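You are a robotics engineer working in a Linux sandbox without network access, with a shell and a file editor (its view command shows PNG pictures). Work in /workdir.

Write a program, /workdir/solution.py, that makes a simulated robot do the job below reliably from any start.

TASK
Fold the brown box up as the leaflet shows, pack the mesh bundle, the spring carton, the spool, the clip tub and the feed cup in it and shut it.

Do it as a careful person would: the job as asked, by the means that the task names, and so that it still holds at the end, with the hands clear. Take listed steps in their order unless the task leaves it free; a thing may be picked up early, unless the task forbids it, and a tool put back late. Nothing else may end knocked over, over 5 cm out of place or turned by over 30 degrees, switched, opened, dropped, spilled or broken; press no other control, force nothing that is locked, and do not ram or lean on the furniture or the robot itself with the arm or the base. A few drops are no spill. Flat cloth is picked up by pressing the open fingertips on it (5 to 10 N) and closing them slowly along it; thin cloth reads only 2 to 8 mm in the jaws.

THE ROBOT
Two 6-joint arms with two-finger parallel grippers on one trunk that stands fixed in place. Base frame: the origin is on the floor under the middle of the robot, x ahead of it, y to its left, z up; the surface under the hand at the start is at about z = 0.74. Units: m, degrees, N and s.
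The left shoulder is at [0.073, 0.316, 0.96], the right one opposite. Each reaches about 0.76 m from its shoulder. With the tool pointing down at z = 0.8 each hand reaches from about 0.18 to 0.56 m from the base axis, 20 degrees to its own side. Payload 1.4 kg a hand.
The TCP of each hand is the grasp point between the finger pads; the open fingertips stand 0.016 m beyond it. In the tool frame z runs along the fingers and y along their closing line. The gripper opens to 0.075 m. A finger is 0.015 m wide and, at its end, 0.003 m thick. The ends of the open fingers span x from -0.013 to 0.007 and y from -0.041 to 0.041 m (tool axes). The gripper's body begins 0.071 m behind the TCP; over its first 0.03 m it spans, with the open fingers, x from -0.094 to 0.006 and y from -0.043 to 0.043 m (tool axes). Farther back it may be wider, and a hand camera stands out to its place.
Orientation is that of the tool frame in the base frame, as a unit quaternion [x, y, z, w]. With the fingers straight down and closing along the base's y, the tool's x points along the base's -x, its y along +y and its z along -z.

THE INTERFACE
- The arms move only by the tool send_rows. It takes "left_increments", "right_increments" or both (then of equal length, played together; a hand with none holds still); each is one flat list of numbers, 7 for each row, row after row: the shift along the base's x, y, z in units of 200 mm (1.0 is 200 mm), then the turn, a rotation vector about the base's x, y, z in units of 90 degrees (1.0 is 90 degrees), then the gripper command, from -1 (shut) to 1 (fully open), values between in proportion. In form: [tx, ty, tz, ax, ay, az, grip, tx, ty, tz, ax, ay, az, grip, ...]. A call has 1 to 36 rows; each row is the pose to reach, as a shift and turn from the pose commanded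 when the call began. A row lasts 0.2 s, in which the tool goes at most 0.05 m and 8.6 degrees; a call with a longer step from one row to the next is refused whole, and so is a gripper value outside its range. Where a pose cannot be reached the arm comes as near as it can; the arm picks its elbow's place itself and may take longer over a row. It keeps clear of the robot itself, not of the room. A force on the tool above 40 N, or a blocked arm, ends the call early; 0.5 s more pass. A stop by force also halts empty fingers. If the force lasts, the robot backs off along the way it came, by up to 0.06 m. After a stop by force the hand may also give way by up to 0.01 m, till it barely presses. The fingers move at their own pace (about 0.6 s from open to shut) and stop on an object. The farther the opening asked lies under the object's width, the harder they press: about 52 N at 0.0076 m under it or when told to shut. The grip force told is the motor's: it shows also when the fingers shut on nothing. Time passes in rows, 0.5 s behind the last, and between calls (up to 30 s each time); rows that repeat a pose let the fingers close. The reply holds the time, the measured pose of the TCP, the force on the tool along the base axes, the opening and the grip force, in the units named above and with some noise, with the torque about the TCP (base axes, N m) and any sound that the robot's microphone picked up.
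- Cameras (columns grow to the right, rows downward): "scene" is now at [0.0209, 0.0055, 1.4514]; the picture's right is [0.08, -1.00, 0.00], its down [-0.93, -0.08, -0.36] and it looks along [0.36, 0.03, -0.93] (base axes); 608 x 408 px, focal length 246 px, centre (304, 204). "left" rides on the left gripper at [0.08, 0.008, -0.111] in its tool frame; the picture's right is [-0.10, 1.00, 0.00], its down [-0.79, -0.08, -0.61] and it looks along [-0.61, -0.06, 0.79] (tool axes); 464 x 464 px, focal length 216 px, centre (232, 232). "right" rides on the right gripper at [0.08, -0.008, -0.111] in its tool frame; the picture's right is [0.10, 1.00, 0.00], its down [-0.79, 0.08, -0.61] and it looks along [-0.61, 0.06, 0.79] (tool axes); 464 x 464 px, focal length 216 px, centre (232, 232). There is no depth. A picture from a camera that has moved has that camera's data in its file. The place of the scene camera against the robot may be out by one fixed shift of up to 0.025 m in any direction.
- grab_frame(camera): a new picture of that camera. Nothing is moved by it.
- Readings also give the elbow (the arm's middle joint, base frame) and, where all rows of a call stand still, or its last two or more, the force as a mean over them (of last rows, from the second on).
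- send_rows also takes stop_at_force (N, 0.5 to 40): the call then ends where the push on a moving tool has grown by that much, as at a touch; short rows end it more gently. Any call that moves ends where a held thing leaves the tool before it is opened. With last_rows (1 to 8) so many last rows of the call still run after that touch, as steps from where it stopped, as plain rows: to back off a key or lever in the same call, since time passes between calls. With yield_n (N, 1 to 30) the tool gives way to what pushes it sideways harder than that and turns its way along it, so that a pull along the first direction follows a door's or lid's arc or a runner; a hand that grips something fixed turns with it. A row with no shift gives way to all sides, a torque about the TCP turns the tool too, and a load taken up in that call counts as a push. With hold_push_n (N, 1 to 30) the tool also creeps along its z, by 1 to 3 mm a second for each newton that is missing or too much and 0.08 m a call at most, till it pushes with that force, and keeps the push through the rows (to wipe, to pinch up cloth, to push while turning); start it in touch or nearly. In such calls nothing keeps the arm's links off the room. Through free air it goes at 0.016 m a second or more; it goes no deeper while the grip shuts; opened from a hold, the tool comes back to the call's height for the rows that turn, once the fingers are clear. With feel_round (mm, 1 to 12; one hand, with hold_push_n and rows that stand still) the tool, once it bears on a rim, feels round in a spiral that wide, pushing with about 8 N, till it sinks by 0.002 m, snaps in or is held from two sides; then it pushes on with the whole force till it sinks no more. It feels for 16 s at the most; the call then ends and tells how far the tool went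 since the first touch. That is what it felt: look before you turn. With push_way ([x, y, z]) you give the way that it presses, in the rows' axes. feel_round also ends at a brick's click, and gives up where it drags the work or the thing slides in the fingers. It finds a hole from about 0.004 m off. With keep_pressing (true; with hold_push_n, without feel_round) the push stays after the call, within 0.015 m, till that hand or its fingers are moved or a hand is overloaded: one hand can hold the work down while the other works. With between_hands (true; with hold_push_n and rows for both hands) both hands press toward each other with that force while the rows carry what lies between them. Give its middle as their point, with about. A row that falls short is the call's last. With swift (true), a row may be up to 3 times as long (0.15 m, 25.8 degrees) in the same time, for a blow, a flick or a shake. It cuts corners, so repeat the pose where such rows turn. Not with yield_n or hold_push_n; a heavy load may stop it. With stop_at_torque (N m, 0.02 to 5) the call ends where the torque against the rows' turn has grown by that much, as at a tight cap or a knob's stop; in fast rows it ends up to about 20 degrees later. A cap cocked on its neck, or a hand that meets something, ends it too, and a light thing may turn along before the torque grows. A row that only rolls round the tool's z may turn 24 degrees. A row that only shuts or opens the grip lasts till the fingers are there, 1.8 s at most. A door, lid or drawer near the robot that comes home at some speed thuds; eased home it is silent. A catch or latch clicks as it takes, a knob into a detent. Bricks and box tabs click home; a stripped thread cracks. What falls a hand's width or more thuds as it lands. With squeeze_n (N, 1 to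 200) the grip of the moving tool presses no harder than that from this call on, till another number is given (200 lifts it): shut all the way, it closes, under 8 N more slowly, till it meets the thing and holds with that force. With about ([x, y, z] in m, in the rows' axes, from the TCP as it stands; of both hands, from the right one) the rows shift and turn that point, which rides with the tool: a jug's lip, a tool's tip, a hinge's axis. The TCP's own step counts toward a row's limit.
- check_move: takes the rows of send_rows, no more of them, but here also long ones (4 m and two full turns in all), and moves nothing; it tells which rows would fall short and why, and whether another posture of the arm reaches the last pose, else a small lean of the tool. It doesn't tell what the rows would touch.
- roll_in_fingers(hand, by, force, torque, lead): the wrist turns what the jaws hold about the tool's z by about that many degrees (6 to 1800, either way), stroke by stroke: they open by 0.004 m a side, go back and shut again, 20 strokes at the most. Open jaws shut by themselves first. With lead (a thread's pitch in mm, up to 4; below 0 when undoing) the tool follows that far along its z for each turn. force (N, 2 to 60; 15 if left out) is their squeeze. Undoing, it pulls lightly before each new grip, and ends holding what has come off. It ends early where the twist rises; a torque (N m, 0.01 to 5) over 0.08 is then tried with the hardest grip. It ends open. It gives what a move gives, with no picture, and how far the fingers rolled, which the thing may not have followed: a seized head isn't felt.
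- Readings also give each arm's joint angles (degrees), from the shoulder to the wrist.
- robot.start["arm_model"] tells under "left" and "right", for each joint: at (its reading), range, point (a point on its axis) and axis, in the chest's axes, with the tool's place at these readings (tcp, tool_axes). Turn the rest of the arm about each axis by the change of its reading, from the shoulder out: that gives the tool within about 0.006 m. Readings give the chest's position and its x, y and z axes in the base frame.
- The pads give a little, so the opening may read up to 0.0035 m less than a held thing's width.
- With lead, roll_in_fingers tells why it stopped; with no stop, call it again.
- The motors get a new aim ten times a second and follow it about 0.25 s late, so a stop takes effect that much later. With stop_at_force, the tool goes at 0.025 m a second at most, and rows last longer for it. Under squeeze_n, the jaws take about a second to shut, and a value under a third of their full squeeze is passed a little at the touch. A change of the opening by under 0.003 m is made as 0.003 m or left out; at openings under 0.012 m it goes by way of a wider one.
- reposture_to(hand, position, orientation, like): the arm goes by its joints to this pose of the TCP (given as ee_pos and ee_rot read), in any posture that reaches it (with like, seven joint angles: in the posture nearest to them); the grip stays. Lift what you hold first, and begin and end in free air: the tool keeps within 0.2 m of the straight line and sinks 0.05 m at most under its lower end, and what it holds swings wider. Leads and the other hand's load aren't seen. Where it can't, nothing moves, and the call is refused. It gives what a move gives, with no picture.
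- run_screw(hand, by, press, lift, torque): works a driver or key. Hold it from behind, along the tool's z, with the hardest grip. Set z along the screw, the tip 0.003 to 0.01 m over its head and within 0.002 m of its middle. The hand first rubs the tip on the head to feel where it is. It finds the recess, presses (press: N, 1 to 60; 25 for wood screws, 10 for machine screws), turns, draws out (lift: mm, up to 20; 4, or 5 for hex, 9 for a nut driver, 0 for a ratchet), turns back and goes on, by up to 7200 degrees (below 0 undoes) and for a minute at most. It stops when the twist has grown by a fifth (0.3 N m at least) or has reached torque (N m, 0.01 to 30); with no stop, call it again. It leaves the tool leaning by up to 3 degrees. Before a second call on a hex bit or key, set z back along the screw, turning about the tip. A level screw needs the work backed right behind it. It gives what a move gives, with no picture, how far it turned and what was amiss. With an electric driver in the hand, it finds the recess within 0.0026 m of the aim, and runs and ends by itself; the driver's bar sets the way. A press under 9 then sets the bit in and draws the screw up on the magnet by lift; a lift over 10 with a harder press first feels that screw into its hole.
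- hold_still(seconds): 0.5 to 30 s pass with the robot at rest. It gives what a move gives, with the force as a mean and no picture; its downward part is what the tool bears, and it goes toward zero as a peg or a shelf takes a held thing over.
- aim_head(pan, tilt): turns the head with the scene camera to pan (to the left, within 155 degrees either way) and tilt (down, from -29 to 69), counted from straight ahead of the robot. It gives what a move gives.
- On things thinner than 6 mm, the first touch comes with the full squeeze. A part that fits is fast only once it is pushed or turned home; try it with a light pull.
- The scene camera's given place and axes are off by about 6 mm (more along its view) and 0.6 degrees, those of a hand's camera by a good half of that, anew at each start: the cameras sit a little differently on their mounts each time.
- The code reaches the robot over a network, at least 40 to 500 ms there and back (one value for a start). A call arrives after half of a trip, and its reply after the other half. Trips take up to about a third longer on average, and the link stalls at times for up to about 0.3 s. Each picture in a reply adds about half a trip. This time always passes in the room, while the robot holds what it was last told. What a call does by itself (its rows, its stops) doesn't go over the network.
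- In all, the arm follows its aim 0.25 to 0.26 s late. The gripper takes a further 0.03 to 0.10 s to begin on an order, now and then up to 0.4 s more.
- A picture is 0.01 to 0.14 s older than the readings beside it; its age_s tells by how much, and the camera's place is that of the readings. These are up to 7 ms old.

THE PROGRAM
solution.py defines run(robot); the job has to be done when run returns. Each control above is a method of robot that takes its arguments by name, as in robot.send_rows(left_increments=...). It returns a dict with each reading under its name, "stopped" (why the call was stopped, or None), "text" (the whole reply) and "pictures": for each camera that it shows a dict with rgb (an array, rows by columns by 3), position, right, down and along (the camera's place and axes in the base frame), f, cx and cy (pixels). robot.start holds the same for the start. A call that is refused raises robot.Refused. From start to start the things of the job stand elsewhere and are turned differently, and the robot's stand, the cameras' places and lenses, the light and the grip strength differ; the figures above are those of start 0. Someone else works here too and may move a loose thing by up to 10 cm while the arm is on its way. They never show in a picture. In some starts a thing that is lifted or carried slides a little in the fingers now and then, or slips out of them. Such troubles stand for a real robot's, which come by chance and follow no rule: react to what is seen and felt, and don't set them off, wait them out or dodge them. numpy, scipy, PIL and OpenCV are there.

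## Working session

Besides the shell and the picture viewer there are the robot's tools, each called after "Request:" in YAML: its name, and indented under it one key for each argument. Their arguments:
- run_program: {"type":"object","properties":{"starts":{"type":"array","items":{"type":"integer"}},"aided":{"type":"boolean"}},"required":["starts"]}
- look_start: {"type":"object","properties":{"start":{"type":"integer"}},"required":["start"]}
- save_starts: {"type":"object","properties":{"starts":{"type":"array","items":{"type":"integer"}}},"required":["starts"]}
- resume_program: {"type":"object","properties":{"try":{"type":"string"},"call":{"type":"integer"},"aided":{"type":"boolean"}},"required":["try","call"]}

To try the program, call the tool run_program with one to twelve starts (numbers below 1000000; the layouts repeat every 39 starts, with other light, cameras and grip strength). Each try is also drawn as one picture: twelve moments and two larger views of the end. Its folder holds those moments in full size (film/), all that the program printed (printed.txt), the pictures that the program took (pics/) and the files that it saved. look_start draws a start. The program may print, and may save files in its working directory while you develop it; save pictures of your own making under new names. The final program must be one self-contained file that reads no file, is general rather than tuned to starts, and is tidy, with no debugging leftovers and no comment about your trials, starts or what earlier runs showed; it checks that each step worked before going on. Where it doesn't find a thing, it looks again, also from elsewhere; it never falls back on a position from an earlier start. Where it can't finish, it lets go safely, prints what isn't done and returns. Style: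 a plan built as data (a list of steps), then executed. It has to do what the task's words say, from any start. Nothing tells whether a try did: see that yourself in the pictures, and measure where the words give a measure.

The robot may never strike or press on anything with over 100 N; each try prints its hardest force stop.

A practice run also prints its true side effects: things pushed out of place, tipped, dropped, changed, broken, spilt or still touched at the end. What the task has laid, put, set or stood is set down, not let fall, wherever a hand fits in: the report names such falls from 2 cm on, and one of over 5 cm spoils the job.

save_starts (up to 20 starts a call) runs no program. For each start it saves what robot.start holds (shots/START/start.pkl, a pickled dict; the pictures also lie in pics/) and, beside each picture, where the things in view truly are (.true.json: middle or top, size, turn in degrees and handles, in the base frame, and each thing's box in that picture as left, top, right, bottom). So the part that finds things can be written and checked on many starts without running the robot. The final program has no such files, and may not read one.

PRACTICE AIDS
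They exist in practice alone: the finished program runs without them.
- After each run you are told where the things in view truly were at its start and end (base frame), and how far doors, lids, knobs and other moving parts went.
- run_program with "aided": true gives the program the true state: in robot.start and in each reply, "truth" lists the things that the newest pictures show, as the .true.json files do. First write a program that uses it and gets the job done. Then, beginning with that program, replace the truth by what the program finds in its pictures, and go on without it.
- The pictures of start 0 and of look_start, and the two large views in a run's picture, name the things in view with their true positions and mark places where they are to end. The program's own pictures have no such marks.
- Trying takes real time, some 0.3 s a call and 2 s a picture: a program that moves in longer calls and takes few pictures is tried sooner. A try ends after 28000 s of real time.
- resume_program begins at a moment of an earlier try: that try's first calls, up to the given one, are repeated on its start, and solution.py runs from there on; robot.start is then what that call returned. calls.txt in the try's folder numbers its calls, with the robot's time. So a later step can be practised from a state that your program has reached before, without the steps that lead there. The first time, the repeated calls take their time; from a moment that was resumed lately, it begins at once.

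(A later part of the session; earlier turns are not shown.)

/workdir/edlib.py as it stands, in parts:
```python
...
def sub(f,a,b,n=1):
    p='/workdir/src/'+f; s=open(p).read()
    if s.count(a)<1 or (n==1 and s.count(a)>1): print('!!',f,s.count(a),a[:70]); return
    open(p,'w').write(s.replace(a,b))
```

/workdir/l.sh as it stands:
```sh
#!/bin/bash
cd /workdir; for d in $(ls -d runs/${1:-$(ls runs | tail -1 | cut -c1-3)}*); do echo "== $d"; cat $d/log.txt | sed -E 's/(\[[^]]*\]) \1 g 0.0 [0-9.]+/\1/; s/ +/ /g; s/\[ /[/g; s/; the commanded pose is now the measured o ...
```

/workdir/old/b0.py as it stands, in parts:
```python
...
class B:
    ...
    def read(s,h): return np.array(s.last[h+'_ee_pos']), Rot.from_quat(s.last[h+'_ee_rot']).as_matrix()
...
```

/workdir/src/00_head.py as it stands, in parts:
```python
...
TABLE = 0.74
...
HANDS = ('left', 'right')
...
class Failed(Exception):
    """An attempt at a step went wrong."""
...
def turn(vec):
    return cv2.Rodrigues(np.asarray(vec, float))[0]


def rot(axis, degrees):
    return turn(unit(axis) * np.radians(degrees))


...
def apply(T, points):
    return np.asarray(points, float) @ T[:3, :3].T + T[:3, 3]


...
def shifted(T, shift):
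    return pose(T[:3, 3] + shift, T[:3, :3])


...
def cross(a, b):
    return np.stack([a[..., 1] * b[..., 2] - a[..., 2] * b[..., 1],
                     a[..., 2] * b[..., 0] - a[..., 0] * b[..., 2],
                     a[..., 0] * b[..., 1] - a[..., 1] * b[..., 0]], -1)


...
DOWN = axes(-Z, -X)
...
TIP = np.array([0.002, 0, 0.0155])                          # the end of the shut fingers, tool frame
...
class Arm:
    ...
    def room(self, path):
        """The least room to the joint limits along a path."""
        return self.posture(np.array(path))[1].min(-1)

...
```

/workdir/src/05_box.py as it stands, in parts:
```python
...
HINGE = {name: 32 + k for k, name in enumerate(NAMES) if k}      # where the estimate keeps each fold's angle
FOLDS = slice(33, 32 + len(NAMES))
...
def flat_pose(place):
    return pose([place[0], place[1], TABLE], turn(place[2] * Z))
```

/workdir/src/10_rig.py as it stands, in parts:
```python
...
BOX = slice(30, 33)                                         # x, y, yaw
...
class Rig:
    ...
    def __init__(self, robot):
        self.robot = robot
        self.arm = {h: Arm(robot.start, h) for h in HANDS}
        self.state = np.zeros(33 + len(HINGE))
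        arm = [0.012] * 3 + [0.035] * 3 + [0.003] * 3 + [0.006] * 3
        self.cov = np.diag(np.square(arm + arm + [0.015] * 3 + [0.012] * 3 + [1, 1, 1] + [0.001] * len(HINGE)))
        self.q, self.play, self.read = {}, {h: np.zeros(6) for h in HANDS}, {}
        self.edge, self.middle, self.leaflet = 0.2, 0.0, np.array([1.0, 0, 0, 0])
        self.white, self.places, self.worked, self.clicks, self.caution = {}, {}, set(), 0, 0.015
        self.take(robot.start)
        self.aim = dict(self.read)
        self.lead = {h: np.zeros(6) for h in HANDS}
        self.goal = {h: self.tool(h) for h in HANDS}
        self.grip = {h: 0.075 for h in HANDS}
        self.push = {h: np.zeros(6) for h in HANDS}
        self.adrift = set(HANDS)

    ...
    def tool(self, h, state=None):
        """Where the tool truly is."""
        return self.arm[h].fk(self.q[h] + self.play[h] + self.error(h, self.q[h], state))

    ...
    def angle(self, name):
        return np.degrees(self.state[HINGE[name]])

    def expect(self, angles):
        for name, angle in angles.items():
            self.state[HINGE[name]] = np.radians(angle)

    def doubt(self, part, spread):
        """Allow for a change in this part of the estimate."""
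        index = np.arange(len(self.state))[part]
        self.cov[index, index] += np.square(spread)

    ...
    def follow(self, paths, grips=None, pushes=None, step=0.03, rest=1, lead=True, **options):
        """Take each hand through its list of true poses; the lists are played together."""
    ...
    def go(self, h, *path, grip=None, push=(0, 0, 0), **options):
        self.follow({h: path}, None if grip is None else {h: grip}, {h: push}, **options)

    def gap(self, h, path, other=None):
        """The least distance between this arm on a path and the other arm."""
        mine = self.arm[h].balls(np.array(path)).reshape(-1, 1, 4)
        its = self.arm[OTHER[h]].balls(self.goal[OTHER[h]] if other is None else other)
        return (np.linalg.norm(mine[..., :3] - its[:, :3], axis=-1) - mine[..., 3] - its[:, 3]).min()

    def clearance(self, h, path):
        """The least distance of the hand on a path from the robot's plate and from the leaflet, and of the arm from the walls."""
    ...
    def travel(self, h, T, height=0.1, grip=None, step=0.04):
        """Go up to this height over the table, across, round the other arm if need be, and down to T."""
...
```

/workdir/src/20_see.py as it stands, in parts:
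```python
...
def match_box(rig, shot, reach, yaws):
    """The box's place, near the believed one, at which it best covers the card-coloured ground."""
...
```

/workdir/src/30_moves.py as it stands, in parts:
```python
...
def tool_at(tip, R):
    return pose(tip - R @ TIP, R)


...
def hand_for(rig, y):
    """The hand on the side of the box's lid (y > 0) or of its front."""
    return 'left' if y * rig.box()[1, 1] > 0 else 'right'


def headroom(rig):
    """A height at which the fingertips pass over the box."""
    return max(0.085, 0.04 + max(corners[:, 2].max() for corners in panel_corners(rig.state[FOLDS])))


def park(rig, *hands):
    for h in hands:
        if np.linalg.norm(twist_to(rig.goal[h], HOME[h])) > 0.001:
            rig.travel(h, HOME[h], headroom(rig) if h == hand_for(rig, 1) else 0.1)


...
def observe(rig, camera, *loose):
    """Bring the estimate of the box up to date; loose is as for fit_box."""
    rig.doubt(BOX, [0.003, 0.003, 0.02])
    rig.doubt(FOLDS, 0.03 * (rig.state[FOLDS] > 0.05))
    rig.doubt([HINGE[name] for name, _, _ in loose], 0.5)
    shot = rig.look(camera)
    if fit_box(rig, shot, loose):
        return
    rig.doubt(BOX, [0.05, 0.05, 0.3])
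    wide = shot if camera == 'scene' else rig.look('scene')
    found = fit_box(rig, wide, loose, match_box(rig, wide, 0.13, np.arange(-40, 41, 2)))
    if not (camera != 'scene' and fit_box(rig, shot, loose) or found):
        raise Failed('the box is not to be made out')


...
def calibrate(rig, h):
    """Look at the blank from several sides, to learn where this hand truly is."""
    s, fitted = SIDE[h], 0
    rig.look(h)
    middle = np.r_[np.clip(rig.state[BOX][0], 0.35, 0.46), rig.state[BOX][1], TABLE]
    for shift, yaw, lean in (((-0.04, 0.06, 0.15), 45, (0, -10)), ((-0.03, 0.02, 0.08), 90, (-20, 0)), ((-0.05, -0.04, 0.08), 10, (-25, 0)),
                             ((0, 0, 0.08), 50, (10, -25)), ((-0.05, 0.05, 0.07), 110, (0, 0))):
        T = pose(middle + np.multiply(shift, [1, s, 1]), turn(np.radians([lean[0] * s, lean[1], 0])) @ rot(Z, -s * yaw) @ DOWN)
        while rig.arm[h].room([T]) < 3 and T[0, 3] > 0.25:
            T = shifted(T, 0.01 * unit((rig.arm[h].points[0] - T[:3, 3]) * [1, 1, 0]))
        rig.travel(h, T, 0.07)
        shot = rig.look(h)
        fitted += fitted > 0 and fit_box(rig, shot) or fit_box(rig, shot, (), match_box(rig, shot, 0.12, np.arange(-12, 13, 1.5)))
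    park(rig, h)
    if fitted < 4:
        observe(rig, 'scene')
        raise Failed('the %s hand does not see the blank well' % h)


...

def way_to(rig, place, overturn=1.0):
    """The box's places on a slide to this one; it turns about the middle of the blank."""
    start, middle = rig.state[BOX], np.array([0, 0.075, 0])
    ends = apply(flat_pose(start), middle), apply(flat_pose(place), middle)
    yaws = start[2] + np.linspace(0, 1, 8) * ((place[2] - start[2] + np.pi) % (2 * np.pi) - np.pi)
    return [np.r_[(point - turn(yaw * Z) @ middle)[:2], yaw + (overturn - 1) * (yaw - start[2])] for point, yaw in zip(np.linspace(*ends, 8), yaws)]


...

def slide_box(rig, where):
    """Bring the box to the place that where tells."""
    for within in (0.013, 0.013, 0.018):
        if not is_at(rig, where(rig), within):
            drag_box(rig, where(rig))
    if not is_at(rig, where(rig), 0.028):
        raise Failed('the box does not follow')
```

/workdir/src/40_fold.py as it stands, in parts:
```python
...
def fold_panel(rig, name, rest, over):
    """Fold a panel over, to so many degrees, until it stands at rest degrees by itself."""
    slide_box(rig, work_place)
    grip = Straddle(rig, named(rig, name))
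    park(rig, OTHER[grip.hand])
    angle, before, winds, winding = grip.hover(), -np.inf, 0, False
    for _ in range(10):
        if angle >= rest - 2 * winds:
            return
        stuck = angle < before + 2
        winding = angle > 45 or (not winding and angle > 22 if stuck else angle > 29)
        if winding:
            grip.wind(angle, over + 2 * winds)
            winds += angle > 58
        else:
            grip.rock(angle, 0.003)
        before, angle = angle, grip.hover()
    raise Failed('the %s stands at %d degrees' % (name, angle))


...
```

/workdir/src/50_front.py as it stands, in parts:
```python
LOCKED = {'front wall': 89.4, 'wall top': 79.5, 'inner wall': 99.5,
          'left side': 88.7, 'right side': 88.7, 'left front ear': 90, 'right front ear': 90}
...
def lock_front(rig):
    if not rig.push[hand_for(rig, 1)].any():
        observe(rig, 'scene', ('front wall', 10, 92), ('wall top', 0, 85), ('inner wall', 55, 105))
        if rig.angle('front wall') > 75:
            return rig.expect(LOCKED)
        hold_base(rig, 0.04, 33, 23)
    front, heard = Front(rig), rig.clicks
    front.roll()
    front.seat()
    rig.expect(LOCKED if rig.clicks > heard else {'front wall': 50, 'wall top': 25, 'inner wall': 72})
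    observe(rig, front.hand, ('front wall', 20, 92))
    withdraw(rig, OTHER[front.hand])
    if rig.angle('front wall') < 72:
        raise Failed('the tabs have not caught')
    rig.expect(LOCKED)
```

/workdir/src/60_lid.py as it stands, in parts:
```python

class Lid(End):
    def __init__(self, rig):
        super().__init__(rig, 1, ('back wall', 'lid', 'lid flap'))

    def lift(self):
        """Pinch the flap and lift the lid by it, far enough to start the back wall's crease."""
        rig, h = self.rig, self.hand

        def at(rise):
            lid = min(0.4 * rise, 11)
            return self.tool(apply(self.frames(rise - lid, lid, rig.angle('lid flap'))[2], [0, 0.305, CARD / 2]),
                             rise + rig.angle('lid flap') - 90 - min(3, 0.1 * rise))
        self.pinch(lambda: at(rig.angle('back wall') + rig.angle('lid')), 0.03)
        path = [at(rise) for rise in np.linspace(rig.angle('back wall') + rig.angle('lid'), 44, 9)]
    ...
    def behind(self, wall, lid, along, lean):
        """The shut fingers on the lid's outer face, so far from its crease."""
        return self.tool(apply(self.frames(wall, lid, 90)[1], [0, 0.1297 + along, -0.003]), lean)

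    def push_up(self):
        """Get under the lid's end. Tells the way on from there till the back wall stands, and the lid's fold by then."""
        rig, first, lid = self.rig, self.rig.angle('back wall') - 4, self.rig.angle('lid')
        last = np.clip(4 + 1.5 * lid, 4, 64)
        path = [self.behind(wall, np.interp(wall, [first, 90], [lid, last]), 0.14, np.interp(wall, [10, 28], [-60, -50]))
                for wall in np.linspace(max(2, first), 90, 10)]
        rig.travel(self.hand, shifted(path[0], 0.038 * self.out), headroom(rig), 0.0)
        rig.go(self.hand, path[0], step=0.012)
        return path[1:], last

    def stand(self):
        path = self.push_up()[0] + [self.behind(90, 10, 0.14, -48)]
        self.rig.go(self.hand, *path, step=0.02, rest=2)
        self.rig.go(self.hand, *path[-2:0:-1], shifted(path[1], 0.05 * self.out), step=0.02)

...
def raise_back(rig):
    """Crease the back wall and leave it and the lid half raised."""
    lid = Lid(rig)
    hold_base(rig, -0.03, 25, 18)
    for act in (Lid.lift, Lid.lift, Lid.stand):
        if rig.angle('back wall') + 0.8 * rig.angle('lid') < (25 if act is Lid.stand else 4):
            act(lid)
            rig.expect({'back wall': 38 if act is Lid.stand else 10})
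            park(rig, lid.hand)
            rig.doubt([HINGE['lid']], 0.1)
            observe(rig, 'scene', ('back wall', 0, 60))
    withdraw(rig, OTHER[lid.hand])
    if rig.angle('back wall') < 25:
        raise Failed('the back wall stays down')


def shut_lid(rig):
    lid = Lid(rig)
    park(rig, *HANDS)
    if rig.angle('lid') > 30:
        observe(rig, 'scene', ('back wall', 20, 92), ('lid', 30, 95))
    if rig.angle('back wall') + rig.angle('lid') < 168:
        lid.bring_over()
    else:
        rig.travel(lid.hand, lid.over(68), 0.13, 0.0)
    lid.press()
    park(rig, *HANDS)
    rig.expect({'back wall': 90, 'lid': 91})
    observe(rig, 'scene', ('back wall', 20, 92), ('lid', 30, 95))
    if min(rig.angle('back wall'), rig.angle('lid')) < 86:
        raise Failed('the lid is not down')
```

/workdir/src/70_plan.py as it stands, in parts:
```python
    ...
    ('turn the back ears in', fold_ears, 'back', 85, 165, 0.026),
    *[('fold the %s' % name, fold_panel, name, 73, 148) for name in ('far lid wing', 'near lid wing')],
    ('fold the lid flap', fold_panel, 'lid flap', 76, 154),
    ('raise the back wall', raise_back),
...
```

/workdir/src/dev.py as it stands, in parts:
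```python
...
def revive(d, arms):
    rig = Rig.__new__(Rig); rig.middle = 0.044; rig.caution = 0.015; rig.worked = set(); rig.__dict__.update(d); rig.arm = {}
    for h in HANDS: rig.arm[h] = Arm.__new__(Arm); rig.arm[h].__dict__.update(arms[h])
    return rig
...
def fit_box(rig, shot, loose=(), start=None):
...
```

```bash
cd /workdir; python3 - <<'E'
exec(open('/workdir/edlib.py').read())
s=open('/workdir/src/30_moves.py').read()
a=s.index('def way_to'); b=s.index('def slide_box')
s=s[:a]+'''def way_to(rig, place):
    """The box's places on a slide to this one; it turns about the middle of the blank."""
    start, middle = rig.state[BOX], np.array([0, 0.075, 0])
    ends = apply(flat_pose(start), middle), apply(flat_pose(place), middle)
    yaws = start[2] + np.linspace(0, 1, 8) * ((place[2] - start[2] + np.pi) % (2 * np.pi) - np.pi)
    return np.array([np.r_[(point - turn(yaw * Z) @ middle)[:2], yaw] for point, yaw in zip(np.linspace(*ends, 8), yaws)])


def is_at(rig, place, within):
    way = way_to(rig, place)
    return np.linalg.norm((way[-1] - way[0]) * [1, 1, 0.15 * (rig.angle('back wall') < 10)]) < within


def drag_box(rig, place):
    """Slide the box under the shut fingers of one hand, or of both where it has to turn."""
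    def path(h, y, lean, yaw):
        tips = [apply(flat_pose(p), [0, y, 0]) for p in way_to(rig, place)]
        return [tool_at(tip, rot(np.cross(tip - rig.arm[h].points[0], Z), lean) @ rot(Z, yaw) @ DOWN) for tip in tips]

    def ease(h, *hold):
        mine = path(h, *hold)
        gaps = [500 * rig.gap(h, [mine[k]], path(other, *its)[k]) for other, its in holds.items() for k in (0, -1)]
        return min([12, rig.arm[h].room(mine), 500 * rig.clearance(h, mine)] + gaps)
    flat, holds = rig.angle('back wall') < 10, {}
    if flat and abs(way_to(rig, place)[-1, 2] - rig.state[BOX][2]) > 0.055:
        force, choices = 12, [[(hand_for(rig, y), y) for y in ys] for ys in ((0.24, 0.19), (-0.04, -0.01))]
    else:
        place = np.r_[place[:2], rig.state[BOX][2]]
        force, choices = 15, [[(h, y) for y in ((0.02, 0.2) if flat else (-0.01,)) for h in HANDS]]
    for spots in choices:
        h, *hold = max([(*spot, lean, yaw) for spot in spots for lean in (10, 0, 22, 35) for yaw in (0, 40, -40, 80, -80)], key=lambda c: ease(*c))
        holds[h] = hold
    park(rig, *[h for h in HANDS if h not in holds or len(holds) > 1])
    for h in holds:
        rig.travel(h, shifted(path(h, *holds[h])[0], 0.06 * Z), headroom(rig), 0.075)
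        if h == next(iter(holds)):
            observe(rig, h)
    paths = {h: path(h, *holds[h]) for h in holds}
    rig.follow({h: [shifted(paths[h][0], 0.012 * Z)] for h in holds}, dict.fromkeys(holds, 0.0), rest=2)
    rig.follow({h: paths[h][:1] * 2 for h in holds}, pushes=dict.fromkeys(holds, [np.zeros(3), -force * Z]), step=0.006)
    friction = dict.fromkeys(holds, 0.25 * force)

    def left_to(h, k):
        return (apply(paths[h][k], TIP) - apply(rig.tool(h), TIP)) * [1, 1, 0]
    for k in (1, 2, 3, 4, 5, 6, 7, 7, 7):
        ways = {h: left_to(h, k) / max(0.004, np.linalg.norm(left_to(h, k))) for h in holds}
        if max(np.linalg.norm(left_to(h, k)) for h in holds) > 0.003:
            rig.follow({h: [rig.goal[h], paths[h][k]] for h in holds}, pushes={h: friction[h] * ways[h] - force * Z for h in holds}, step=0.012)
            friction = {h: np.clip(friction[h] + 150 * left_to(h, k) @ ways[h], 1, 0.55 * force) for h in holds}
    whole = way_to(rig, place)[-1] - rig.state[BOX]
    rig.state[BOX] += whole - np.mean([left_to(h, 7) for h in holds], 0)
    rig.doubt(BOX, 0.005 + 0.2 * abs(whole))
    rig.follow({h: [rig.tool(h)] for h in holds}, pushes=dict.fromkeys(holds, -force * Z), rest=0, step=0.006)
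    rig.follow({h: [rig.goal[h], shifted(rig.goal[h], 0.006 * Z), shifted(rig.goal[h], 0.06 * Z)] for h in holds})
    park(rig, *HANDS)
    observe(rig, 'scene')


'''+s[b:]
open('/workdir/src/30_moves.py','w').write(s)
sub('30_moves.py', """    found = fit_box(rig, wide, loose, match_box(rig, wide, 0.13, np.arange(-40, 41, 2)))
    if not (camera""", """    before, rig.state[BOX] = rig.state[BOX].copy(), match_box(rig, wide, 0.13, np.arange(-40, 41, 2))
    found = fit_box(rig, wide, loose)
    if not found:
        rig.state[BOX] = before
    if not (camera""")
sub('30_moves.py', "    rig.doubt(FOLDS, 0.03 * (rig.state[FOLDS] > 0.05))\n", "    rig.doubt([HINGE[name] for name in HINGE if rig.angle(name) > 3 and name not in rig.fixed], 0.03)\n")
sub('10_rig.py', """    def doubt(self""", """    def fix(self, angles):
        \"\"\"Take these folds as known from now on.\"\"\"
        self.expect(angles)
        self.fixed |= set(angles)
        for index in map(HINGE.get, angles):
            self.cov[index] = self.cov[:, index] = 0
            self.cov[index, index] = 1e-4

    def doubt(self""")
sub('10_rig.py', "self.white, self.places, self.worked, self.clicks, self.caution = {}, {}, set(), 0, 0.015", "self.white, self.places, self.clicks, self.caution = {}, {}, 0, 0.015\n        self.worked, self.fixed = set(), set()")
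sub('dev.py', "rig.worked = set();", "rig.worked = set(); rig.fixed = set();")
sub('50_front.py', "return rig.expect(LOCKED)", "return rig.fix(LOCKED)")
sub('50_front.py', """        raise Failed('the tabs have not caught')
    rig.expect(LOCKED)""", """        raise Failed('the tabs have not caught')
    rig.fix(LOCKED)""")
sub('70_plan.py', """fold_panel, name, 73, 148) for name in ('far lid wing', 'near lid wing')],
    ('fold the lid flap', fold_panel, 'lid flap', 76, 154),""", """fold_panel, name, 86, 165) for name in ('far lid wing', 'near lid wing')],
    ('fold the lid flap', fold_panel, 'lid flap', 60, 128),""")
sub('40_fold.py', "if angle >= rest - 2 * winds:", "if angle >= rest - 1.5 * winds:")
sub('70_plan.py', "observe(rig, 'scene')", "observe(rig, 'scene', *LID_LOOSE * ('lid' in rig.worked))")
s=open('/workdir/src/60_lid.py').read()
a=s.index('    def push_up'); b=s.index('    def stand')
s=s[:a]+'''    def push_up(self):
        """Get under the lid's end. Tells the way on from there till the back wall stands, and the lid's fold by then."""
        rig, first, lid = self.rig, self.rig.angle('back wall') - 5, self.rig.angle('lid')
        last = np.clip(4 + 1.5 * lid, 4, 64)
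        path = [self.behind(wall, np.interp(wall, [first, 90], [lid, last]), 0.14, np.interp(wall + lid, [10, 28], [-60, -50]))
                for wall in np.linspace(first, 90, 10)]
        path = [shifted(T, max(0, TABLE + 0.0035 - apply(T, TIP)[2]) * Z) for T in path]
        rig.travel(self.hand, shifted(path[0], 0.038 * self.out), headroom(rig), 0.0)
        rig.go(self.hand, path[0], step=0.012)
        return path[1:], last

'''+s[b:]
s=s.replace('''

class Lid(End):
    def __init__(self, rig):
        super().__init__(rig, 1, ('back wall', 'lid', 'lid flap'))
''','''

LID_LOOSE = (('back wall', 0, 92), ('lid', 0, 95))


class Lid(End):
    def __init__(self, rig):
        super().__init__(rig, 1, ('back wall', 'lid', 'lid flap'))
        rig.worked.add('lid')
''')
s=s.replace('''    if rig.angle('lid') > 30:
        observe(rig, 'scene', ('back wall', 20, 92), ('lid', 30, 95))
''','').replace("observe(rig, 'scene', ('back wall', 20, 92), ('lid', 30, 95))","observe(rig, 'scene', *LID_LOOSE)")
s=s.replace('''            rig.doubt([HINGE['lid']], 0.1)
            observe(rig, 'scene', ('back wall', 0, 60))''','''            observe(rig, 'scene', ('back wall', 0, 60))''')
open('/workdir/src/60_lid.py','w').write(s)
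E
sed -n '/^def raise_back/,$p' src/60_lid.py; printf "TRACE=1\ndef run(robot): dev_run(robot, 19, 19, '115_start22')\nTRIES=1\n" > e.py; ./mk.sh e.py; python3 -c "import solution"
```

```text
def raise_back(rig):
    """Crease the back wall and leave it and the lid half raised."""
    lid = Lid(rig)
    hold_base(rig, -0.03, 25, 18)
    for act in (Lid.lift, Lid.lift, Lid.stand):
        if rig.angle('back wall') + 0.8 * rig.angle('lid') < (25 if act is Lid.stand else 4):
            act(lid)
            rig.expect({'back wall': 38 if act is Lid.stand else 10})
            park(rig, lid.hand)
            observe(rig, 'scene', ('back wall', 0, 60))
    withdraw(rig, OTHER[lid.hand])
    if rig.angle('back wall') < 25:
        raise Failed('the back wall stays down')


def shut_lid(rig):
    lid = Lid(rig)
    park(rig, *HANDS)
    if rig.angle('back wall') + rig.angle('lid') < 168:
        lid.bring_over()
    else:
        rig.travel(lid.hand, lid.over(68), 0.13, 0.0)
    lid.press()
    park(rig, *HANDS)
    rig.expect({'back wall': 90, 'lid': 91})
    observe(rig, 'scene', *LID_LOOSE)
    if min(rig.angle('back wall'), rig.angle('lid')) < 86:
        raise Failed('the lid is not down')
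```

Request:
resume_program:
  try: "115_start22"
  call: 483
  aided: true

```text
start 22: the program ran to its end; ended at 1074 s after 61 calls; force stops 3, the hardest at 40 N; side effects: none; picture: runs/116_start22/film.png
truly, at the start (base frame, m): brown box middle [0.444, -0.019, 0.741], turned 178.0 degrees; mesh bundle middle [0.555, 0.34, 0.75], turned 2.0 degrees; brown box inside top [0.444, -0.02, 0.743], turned 178.0 degrees; spring carton middle [0.335, -0.445, 0.753], turned 58.0 degrees; spool middle [0.441, 0.271, 0.752], turned -1.0 degrees; clip tub middle [0.305, 0.249, 0.754], turned 100.0 degrees; feed cup middle [0.58, -0.356, 0.755], turned -37.0 degrees; brown box right front ear middle [0.334, 0.095, 0.741], turned to -0.0 degrees (shut 90.0, open 0.0); brown box right side middle [0.331, -0.016, 0.741], turned to 0.0 degrees (shut 90.0, open 0.0); brown box wall top middle [0.448, 0.115, 0.741], turned to -0.0 degrees (shut 90.0, open 0.0); brown box inner wall middle [0.448, 0.139, 0.741], turned to 0.0 degrees (shut 90.0, open 0.0); brown box front wall middle [0.447, 0.09, 0.741], turned to -0.0 degrees (shut 90.0, open 0.0); brown box lid flap middle [0.436, -0.328, 0.741], turned to 0.0 degrees (shut 90.0, open 0.0); brown box right lid wing middle [0.335, -0.23, 0.741], turned to 0.0 degrees (shut 90.0, open 0.0); brown box right back ear middle [0.328, -0.123, 0.741], turned to 0.0 degrees (shut 90.0, open 0.0); brown box left front ear middle [0.56, 0.089, 0.741], turned to -0.0 degrees (shut 90.0, open 0.0)
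truly, at the end (base frame, m): brown box middle [0.39, 0.085, 0.741], turned -180.0 degrees; mesh bundle middle [0.411, 0.38, 0.75], turned 2.0 degrees; brown box inside top [0.39, 0.084, 0.743], turned -180.0 degrees; spring carton middle [0.335, -0.445, 0.753], turned 58.0 degrees; spool middle [0.507, 0.37, 0.752], turned 0.0 degrees; clip tub middle [0.311, 0.365, 0.754], turned 115.0 degrees; feed cup middle [0.422, -0.394, 0.755], turned 68.0 degrees; brown box lid flap middle [0.391, -0.225, 0.742], turned to 0.1 degrees (shut 90.0, open 0.0); brown box right front ear middle [0.325, 0.168, 0.763], turned to 89.5 degrees (shut 90.0, open 0.0); brown box wall top middle [0.389, 0.169, 0.785], turned to 84.1 degrees (shut 90.0, open 0.0); brown box right lid wing middle [0.287, -0.129, 0.742], turned to 0.2 degrees (shut 90.0, open 0.0); brown box front wall middle [0.389, 0.172, 0.763], turned to 89.3 degrees (shut 90.0, open 0.0); brown box inner wall middle [0.389, 0.165, 0.764], turned to 94.9 degrees (shut 90.0, open 0.0); brown box lid middle [0.39, -0.126, 0.742], turned to -0.0 degrees (shut 90.0, open 0.0); brown box right side middle [0.298, 0.085, 0.763], turned to 88.9 degrees (shut 90.0, open 0.0); brown box left front ear middle [0.454, 0.169, 0.763], turned to 89.5 degrees (shut 90.0, open 0.0)
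truly, parts that move: brown box right front ear turns from 90 (shut) to 0 (open) degrees: -0 at the start, -26.6 to 159.2 on the way, 89.5 at the end; brown box right side turns from 90 (shut) to 0 (open) degrees: 0 at the start, 0 to 146 on the way, 88.9 at the end; brown box wall top turns from 90 (shut) to 0 (open) degrees: -0 at the start, -1.2 to 86 on the way, 84.1 at the end; brown box inner wall turns from 90 (shut) to 0 (open) degrees: 0 at the start, 0 to 130.2 on the way, 94.9 at the end; brown box front wall turns from 90 (shut) to 0 (open) degrees: -0 at the start, -0.6 to 90.7 on the way, 89.3 at the end; brown box lid flap turns from 90 (shut) to 0 (open) degrees: 0 at the start, 0 to 0.1 on the way, 0.1 at the end; brown box right lid wing turns from 90 (shut) to 0 (open) degrees: 0 at the start, 0 to 0.2 on the way, 0.2 at the end; brown box right back ear turns from 90 (shut) to 0 (open) degrees: 0 at the start, -26.6 to 0.6 on the way, -7.4 at the end
```

```bash
cd /workdir; ./l.sh | cut -c1-200 | sed -n '14,75p'
```

```text
 495 H26 l [40. -95. 33.2] [42.1 -59.9 99.5] g 75.0 0 -62 F [1 -3 1] FW=78
 496 H26 l [41. -92.7 33.7] [43.3 -57.9 100.1] g 75.0 0 -62 F [-1 -4 1] FW=83
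 497 H26 l [50.8 -89.6 31. ] [50.7 -58.2 91.3] g 68.0 1 -62 F [2 -3 2] RFE=89 FW=88
 498 H26 l [53. -88. 32.] [52.6 -59.7 86.5] g 61.4 1 -63 F [1 -4 -1] FW=91
 499 H25 l [52.7 -88.2 32.4] [52.2 -63.2 80.6] g 54.3 1 -63 F [3 0 2] FW=88
 500 H25 l [49.6 -88.9 34.5] [49.5 -67. 76.7] g 47.5 1 -63 F [2 0 2]
 501 H25 l [51.2 -91.1 30.9] [51. -65.6 70.9] g 47.5 0 -58 F [-3 -4 -3] FW=85
 502 H26 l [50.8 -90.7 31.3] [50.5 -63.8 66.8] g 44.6 1 -53 F [-3 -4 -2]
 503 H26 l [50.3 -90.7 31.6] [50.5 -60.9 64.8] g 44.6 0 -48 F [-2 -2 -2] IW=65 FW=87
 504 H25 l [50. -89.6 32.4] [49.9 -59.2 61.2] g 41.8 1 -43 F [-2 -3 -1] IW=69 FW=88
 505 H26 l [50.4 -88.6 33. ] [50.3 -58.1 57.2] g 39.0 1 -38 F [0 -2 -1] WT=2 IW=74 FW=90
 506 H25 l [50. -89.2 33.2] [50. -56.8 54.5] g 38.8 0 -33 F [1 -2 -1] IW=79
 507 H25 l [50. -88.7 33.3] [50. -57.1 50. ] g 35.7 0 -28 F [1 -2 0] WT=4 IW=86
 508 H25 l [49.8 -88.9 33.8] [49.9 -58.4 46.2] g 32.9 1 -22 F [4 -2 1] IW=94
 509 H25 l [49.1 -89.2 34.6] [49.2 -57.6 43.9] g 32.9 0 -16 F [5 -3 3] IW=98
 510 H26 l [48.6 -88.9 33.7] [48.7 -60.5 38.9] g 28.9 0 -10 F [5 -4 7] RFE=91 WT=6 IW=107
 511 H25 l [48.4 -88.7 34.9] [48.5 -61.8 37.1] g 27.0 5 -5 F [3 -4 8] IW=110
 512 H27 l [48.2 -89.1 34.7] [48.3 -63.1 36.3] g 26.0 11 -3 F [3 -2 11] IW=113
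 513 H25 l [48.7 -89.3 33.5] [48.7 -64.4 34.7] g 24.9 11 -3 F [2 -1 17] WT=8 IW=115
 514 H26 l [48.6 -89.3 32.2] [48.7 -66.5 33.2] g 22.8 18 -2 F [0 0 21] IW=119 RS=83 LS=83
 515 H26 l [49.2 -89.1 30.9] [49.3 -69. 31.7] g 20.1 20 -2 F [0 0 23] WT=14 IW=122
 516 H24 l [49.2 -89.7 29.7] [49.3 -72. 30.5] g 17.7 20 -3 F [-2 0 25] WT=18 IW=124 RS=85 LS=85
 517 H26 l [49. -88. 29.9] [49.1 -75.1 30.5] g 12.9 29 -3 F [-1 0 12] WT=31 IW=126
 518 H25 l [49. -88.1 29.9] [49.1 -77.5 30.3] g 10.6 33 -2 F [0 -1 12] WT=41 RS=87 LS=87
 519 H25 l [49.1 -87.7 29.9] [49.1 -78.8 30.3] g 8.9 55 -2 F [1 1 11] WT=47
 520 H27 l [48.6 -89.4 26.6] [48.6 -75.5 26.7] g 13.9 6 0 F [5 -2 2] WT=38 IW=124
 521 H24 l [48.7 -88.3 25.2] [48.8 -73.3 25.1] g 15.0 6 0 F [3 -2 7]
 522 H26 l [49.2 -88.7 16. ] [49.4 -69.3 16. ] g 19.4 2 0 F [2 -1 5]
 523 H24 l [49.3 -89. 14.6] [49.4 -70.2 14.6] g 18.8 2 0 F [2 -1 5]
 524 H26 l [49.8 -88.6 13.8] [49.8 -75.7 13.8] g 12.9 9 0 F [-2 0 4] WT=48
 525 H26 l [49.7 -88.2 13.2] [49.8 -79.8 13.2] g 8.4 32 0 F [-3 2 4] WT=57
 526 H26 l [50.1 -88.5 12.4] [50.2 -79.8 12.4] g 8.7 18 0 F [-1 2 2] IW=122
 527 H26 l [51.1 -88.7 13.5] [51.1 -80. 13.5] g 8.7 17 0 F [2 0 4] WT=59
 528 H26 l [51.4 -88.6 13.9] [51.4 -79.9 13.9] g 8.7 18 0 F [3 0 5] IW=120
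 529 B386,94,182.2 H26 l [49.1 -90.1 14.1] [49.3 -81.4 14. ] g 8.7 18 0 F [11 -3 7]
 530 B388,96,180.7 H24 l [44.8 -92.9 15.2] [45.1 -84.2 15. ] g 8.7 18 1 F [14 -4 14] IW=118 WT=61
 531 H23 l [45.1 -93.1 14.4] [45.4 -84.4 14.3] g 8.7 18 1 F [14 -4 20] IW=116 WT=64
 532 H24 l [44.7 -93.3 13.2] [45.1 -84.4 13. ] g 8.9 19 1 F [11 -2 26] IW=110 WT=70
 533 H25 l [47.5 -94.3 9.4] [47.9 -85.4 9.2] g 8.9 19 1 F [7 -1 30] IW=105 WT=75 RS=88 LS=88
 ! 534 send_rows ['heard: click, click', 'stopped in row 4 (left hand): the arm was blocked', [3, 4]] 
 534 B389,97,180.2 l [42.3 -94.9 16.4] [42.8 -85.8 16.1] g 9.1 20 2 F [-1 1 3] IW=95 WT=86
 PRINT the inner wall over and lock its tabs: stopped in row 4 (left hand): the arm was blocked
 535 B390,86,180.1 l [41.8 -110. 17.5] [43.7 -71.1 16.1] g 39.0 0 2 F [0 -1 3] WT=84
 536 l [44.7 -109.9 68.4] [46.5 -70.9 67.1] g 39.1 0 2 F [0 0 -1]
 537 l [44.3 -109.8 79.3] [46.2 -70.8 78. ] g 39.1 0 2 F [-2 1 -2]
 539 l [131.4 -304.7 315.4] [132.5 -265.7 315.4] g 39.1 0 0 F [-1 1 1]
 540 r [35.9 35.6 6.2] [-39. 36.9 5. ] g 74.9 0 1 F [-2 0 2]
 541 r [42.4 42.1 55.9] [-32.4 43.3 53.2] g 74.9 0 2 F [-1 0 -1]
 542 r [41.9 41.7 73.5] [-33. 42.9 71. ] g 74.9 0 2 F [0 0 -3]
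 544 r [152.5 406.9 315.1] [154.2 481.8 315.1] g 74.9 0 0 F [-1 1 2]
 PRINT Not done: the inner wall over and lock its tabs
#end @544 t1074 pics 0
21:43
```

```bash
cd /workdir && cat e.py && wc -l src/*.py && cat src/50_front.py
```

```text
TRACE=1
def run(robot): dev_run(robot, 19, 19, '115_start22')
TRIES=1
   212 src/00_head.py
    66 src/05_box.py
   270 src/10_rig.py
   241 src/20_see.py
   102 src/25_things.py
   207 src/30_moves.py
   235 src/35_handle.py
   167 src/40_fold.py
    36 src/45_ears.py
   167 src/50_front.py
   134 src/60_lid.py
    60 src/70_plan.py
   105 src/dev.py
  2002 total


LOCKED = {'front wall': 89.4, 'wall top': 79.5, 'inner wall': 99.5,
          'left side': 88.7, 'right side': 88.7, 'left front ear': 90, 'right front ear': 90}


class End:
    """The hand that works on the chain of three panels at the box's front or back, with its camera toward the robot."""

    def __init__(self, rig, y, names):
        self.rig, self.hand, self.y, self.names = rig, hand_for(rig, y), y, names

    @property
    def out(self):
        return self.y * self.rig.box()[:3, 1]

    @property
    def axis(self):
        return self.y * self.rig.box()[:3, 0]

    @property
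    def upright(self):
        return leaning(self.rig, self.y, 0)

    def frames(self, *angles):
        """The three panels' frames at these folds."""
        folds, index = self.rig.state[FOLDS].copy(), [NAMES.index(name) for name in self.names]
        folds[np.subtract(index, 1)] = np.radians(angles)
        return self.rig.box() @ panel_frames(folds)[index]

    def tool(self, tip, lean, aside=0.0):
        """The hand leaning inward, with the middle between its fingertips so far outward from a point."""
        R = rot(self.axis, lean)
        return tool_at(tip + aside * R @ self.out, R @ self.upright)

    def pinch(self, where, opening, *loose, dip=0):
        """Look, then go over a panel's free edge to the pose that where tells, and shut the jaws.
        The way in is flatter than the fingers by dip degrees."""
        rig, h = self.rig, self.hand
        rig.travel(h, shifted(where(), -0.045 * where()[:3, 2]), 0.1, 0.06)
        observe(rig, h, *loose)
        T = where()
        outside = shifted(T, -0.04 * rot(self.axis, -dip) @ T[:3, 2])
        rig.go(h, outside, grip=opening, step=0.012)
        rig.go(h, T, step=0.012)
        rig.settle(h, 0.002, 2)
        rig.go(h, T, grip=0.0, rest=4)

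    def play(self, steps):
        for T, opening, push in steps:
            self.rig.go(self.hand, T, grip=opening, push=push, step=0.01, loose=True)


class Front(End):
    def __init__(self, rig):
        super().__init__(rig, -1, ('front wall', 'wall top', 'inner wall'))

    def crease(self):
        """Pinch the inner wall, press its crease on the table and turn it far over."""
        rig, h = self.rig, self.hand

        def step(fold):
            frame, aside = self.frames(0, rig.angle('wall top'), fold - rig.angle('wall top'))[2], 0.027 * self.upright[:, 0]
            T = self.tool(apply(frame, [0, -0.156, CARD / 2]) + aside, fold - 90)
            push = wrench_at(T, apply(frame, PANELS['inner wall'].crease) + aside, -18 * Z)
            return T, 0.0, push + np.r_[0, 0, 0, 0.17 * self.axis * (fold > 43)]

        def first():
            return max(42, rig.angle('wall top') + rig.angle('inner wall'))
        self.pinch(lambda: step(first())[0], 0.028, ('inner wall', 0, 90), dip=min(42, 1.7 * (first() - rig.angle('inner wall'))))
        steps = [step(fold) for fold in np.linspace(first(), 132, 9)]
        self.play(steps + [(step(98)[0], 0.0, np.zeros(6)), (step(87)[0], 0.03, np.zeros(6))])
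        rig.go(h, shifted(rig.goal[h], 0.06 * Z), shifted(rig.goal[h], 0.065 * Z), grip=[0.03, 0.075], rest=2)
        observe(rig, h, ('inner wall', 0, 100))

    def lift(self):
        """Pinch the inner wall and lift the front wall by it."""
        rig, h = self.rig, self.hand

        def step(wall):
            top, rise = rig.angle('wall top'), rig.angle('wall top') + rig.angle('inner wall') - 90
            lean = np.interp(wall, [0, 46], [rise, min(16, rise + 46)])
            frames = self.frames(wall, top, lean + 90 - wall - top)
            T = self.tool(apply(frames[2], [0, -0.156, CARD / 2]), lean)
            return T, 0.0, wrench_at(T, apply(frames[2], PANELS['inner wall'].crease), 4.5 * frames[0][:3, 2] * (wall > 0))
        self.pinch(lambda: step(rig.angle('front wall'))[0], 0.03)
        steps = [step(wall) for wall in np.linspace(rig.angle('front wall'), 46, 6)]
        self.play(steps + [(step(28)[0], 0.0, np.zeros(6)), (step(28)[0], 0.045, np.zeros(6))])
        rig.go(h, shifted(rig.goal[h], 0.05 * Z), shifted(rig.goal[h], 0.06 * Z), grip=[0.045, 0.075], rest=2)
        observe(rig, h, ('front wall', 0, 50))

    def roll(self):
        """Push the front wall up with one finger, and roll the inner wall over it with the other."""
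        rig, h = self.rig, self.hand
        line, steps, aside = self.upright.T @ self.out, [], 0.05 * self.upright[:, 0]
        for wall in np.r_[np.arange(rig.angle('front wall') - 4, 86, 7), 89]:
            outer = apply(self.frames(wall, 0, 0)[0], [0, np.interp(wall, [30, 80], [-0.1235, -0.117]), -0.002]) + aside
            steps.append((self.tool(outer, np.interp(wall, [35, 80], [-48, -62]), -0.0375), 0.075))
        steps += [(self.tool(outer, -62, -w / 2), w) for w in (0.068, 0.061, 0.054, 0.047)]
        for inner in np.arange(54, 178, 8):
            top = 1.8 * max(0, inner - 135)
            tip = apply(self.frames(89, top, inner - top)[2], [0, -0.165, -0.001]) + aside
            lean = min(-2, -np.degrees(np.arctan2((tip - outer)[2], (outer - tip) @ self.out)))
            opening = (outer - tip) @ self.out / np.cos(np.radians(lean))
            steps.append((self.tool(tip, lean, opening / 2), opening))
        path, grips = zip(*steps)
        rig.travel(h, shifted(path[0], 0.04 * self.out + 0.012 * Z), 0.12, 0.075)
        rig.go(h, path[0], step=0.01)
        rig.force_along(h, path[1:], grips[1:], [TIP + w / 2 * line for w in grips[1:]])
        for opening in (0.009, 0.006, 0.003):
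            rig.go(h, rig.goal[h], grip=opening, rest=3, loose=True)

    def seat(self):
        """Clamp the doubled wall low down, and press its top with the edge of the gripper's body till the tabs click."""
        rig, h, heard = self.rig, self.hand, self.rig.clicks

        def at(height, opening, pitch):
            T = self.tool(apply(rig.box(), [0, -0.0885, height]) + 0.05 * self.upright[:, 0], 0, -opening / 2)
            return about(apply(T, TIP), T[:3, 1], pitch) @ T
        now = apply(rig.tool(h), TIP)[2] - TABLE
        for opening, height, pitch in ((0.013, 0.028, 3), (0.016, 0.02, 6), (0.019, 0.012, 9), (0.019, 0.012, 12)):
            rig.go(h, at(min(now, height), opening, pitch), grip=opening, push=-3 * Z, step=0.005, loose=True)
        for opening in (0.012, 0.005, 0.0085):
            rig.go(h, at(0.012, max(opening, 0.01), 12), grip=opening, push=-3 * Z, step=0.005, rest=3, loose=True)
        now = apply(rig.tool(h), TIP)[2] - TABLE
        touch = np.degrees(np.arccos((0.0485 - now) / 0.129)) - 48
        for pitch, force in ((-7, 3), (-3, 3), (0, 4), (2, 10), (2, 16), (2, 22), (2, 28), (4, 31)):
            if rig.clicks < heard + 2:
                T = at(now, 0.01, touch + pitch)
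                rig.go(h, T, push=wrench_at(T, apply(T, [-0.094, 0, -0.071]), -force * Z), step=0.01, rest=2, loose=True)
        T = at(now, 0.01, 15)
        rig.go(h, T, step=0.01, loose=True)
        rig.go(h, T, shifted(T, 0.06 * Z), shifted(T, 0.07 * Z), grip=[0.03, 0.03, 0.075], step=0.015, rest=2, loose=True)


def crease_inner_wall(rig):
    pin_lid(rig)
    Front(rig).crease()
    withdraw(rig, hand_for(rig, 1))
    if rig.angle('inner wall') < 58:
        raise Failed('the inner wall springs back')


def raise_front(rig):
    hold_base(rig, 0.04, 33, 23)
    for _ in range(3):
        if rig.angle('front wall') < 14:
            Front(rig).lift()
    if rig.angle('front wall') < 14:
        raise Failed('the front wall stays flat')


def lock_front(rig):
    if not rig.push[hand_for(rig, 1)].any():
        observe(rig, 'scene', ('front wall', 10, 92), ('wall top', 0, 85), ('inner wall', 55, 105))
        if rig.angle('front wall') > 75:
            return rig.fix(LOCKED)
        hold_base(rig, 0.04, 33, 23)
    front, heard = Front(rig), rig.clicks
    front.roll()
    front.seat()
    rig.expect(LOCKED if rig.clicks > heard else {'front wall': 50, 'wall top': 25, 'inner wall': 72})
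    observe(rig, front.hand, ('front wall', 20, 92))
    withdraw(rig, OTHER[front.hand])
    if rig.angle('front wall') < 72:
        raise Failed('the tabs have not caught')
    rig.fix(LOCKED)
```

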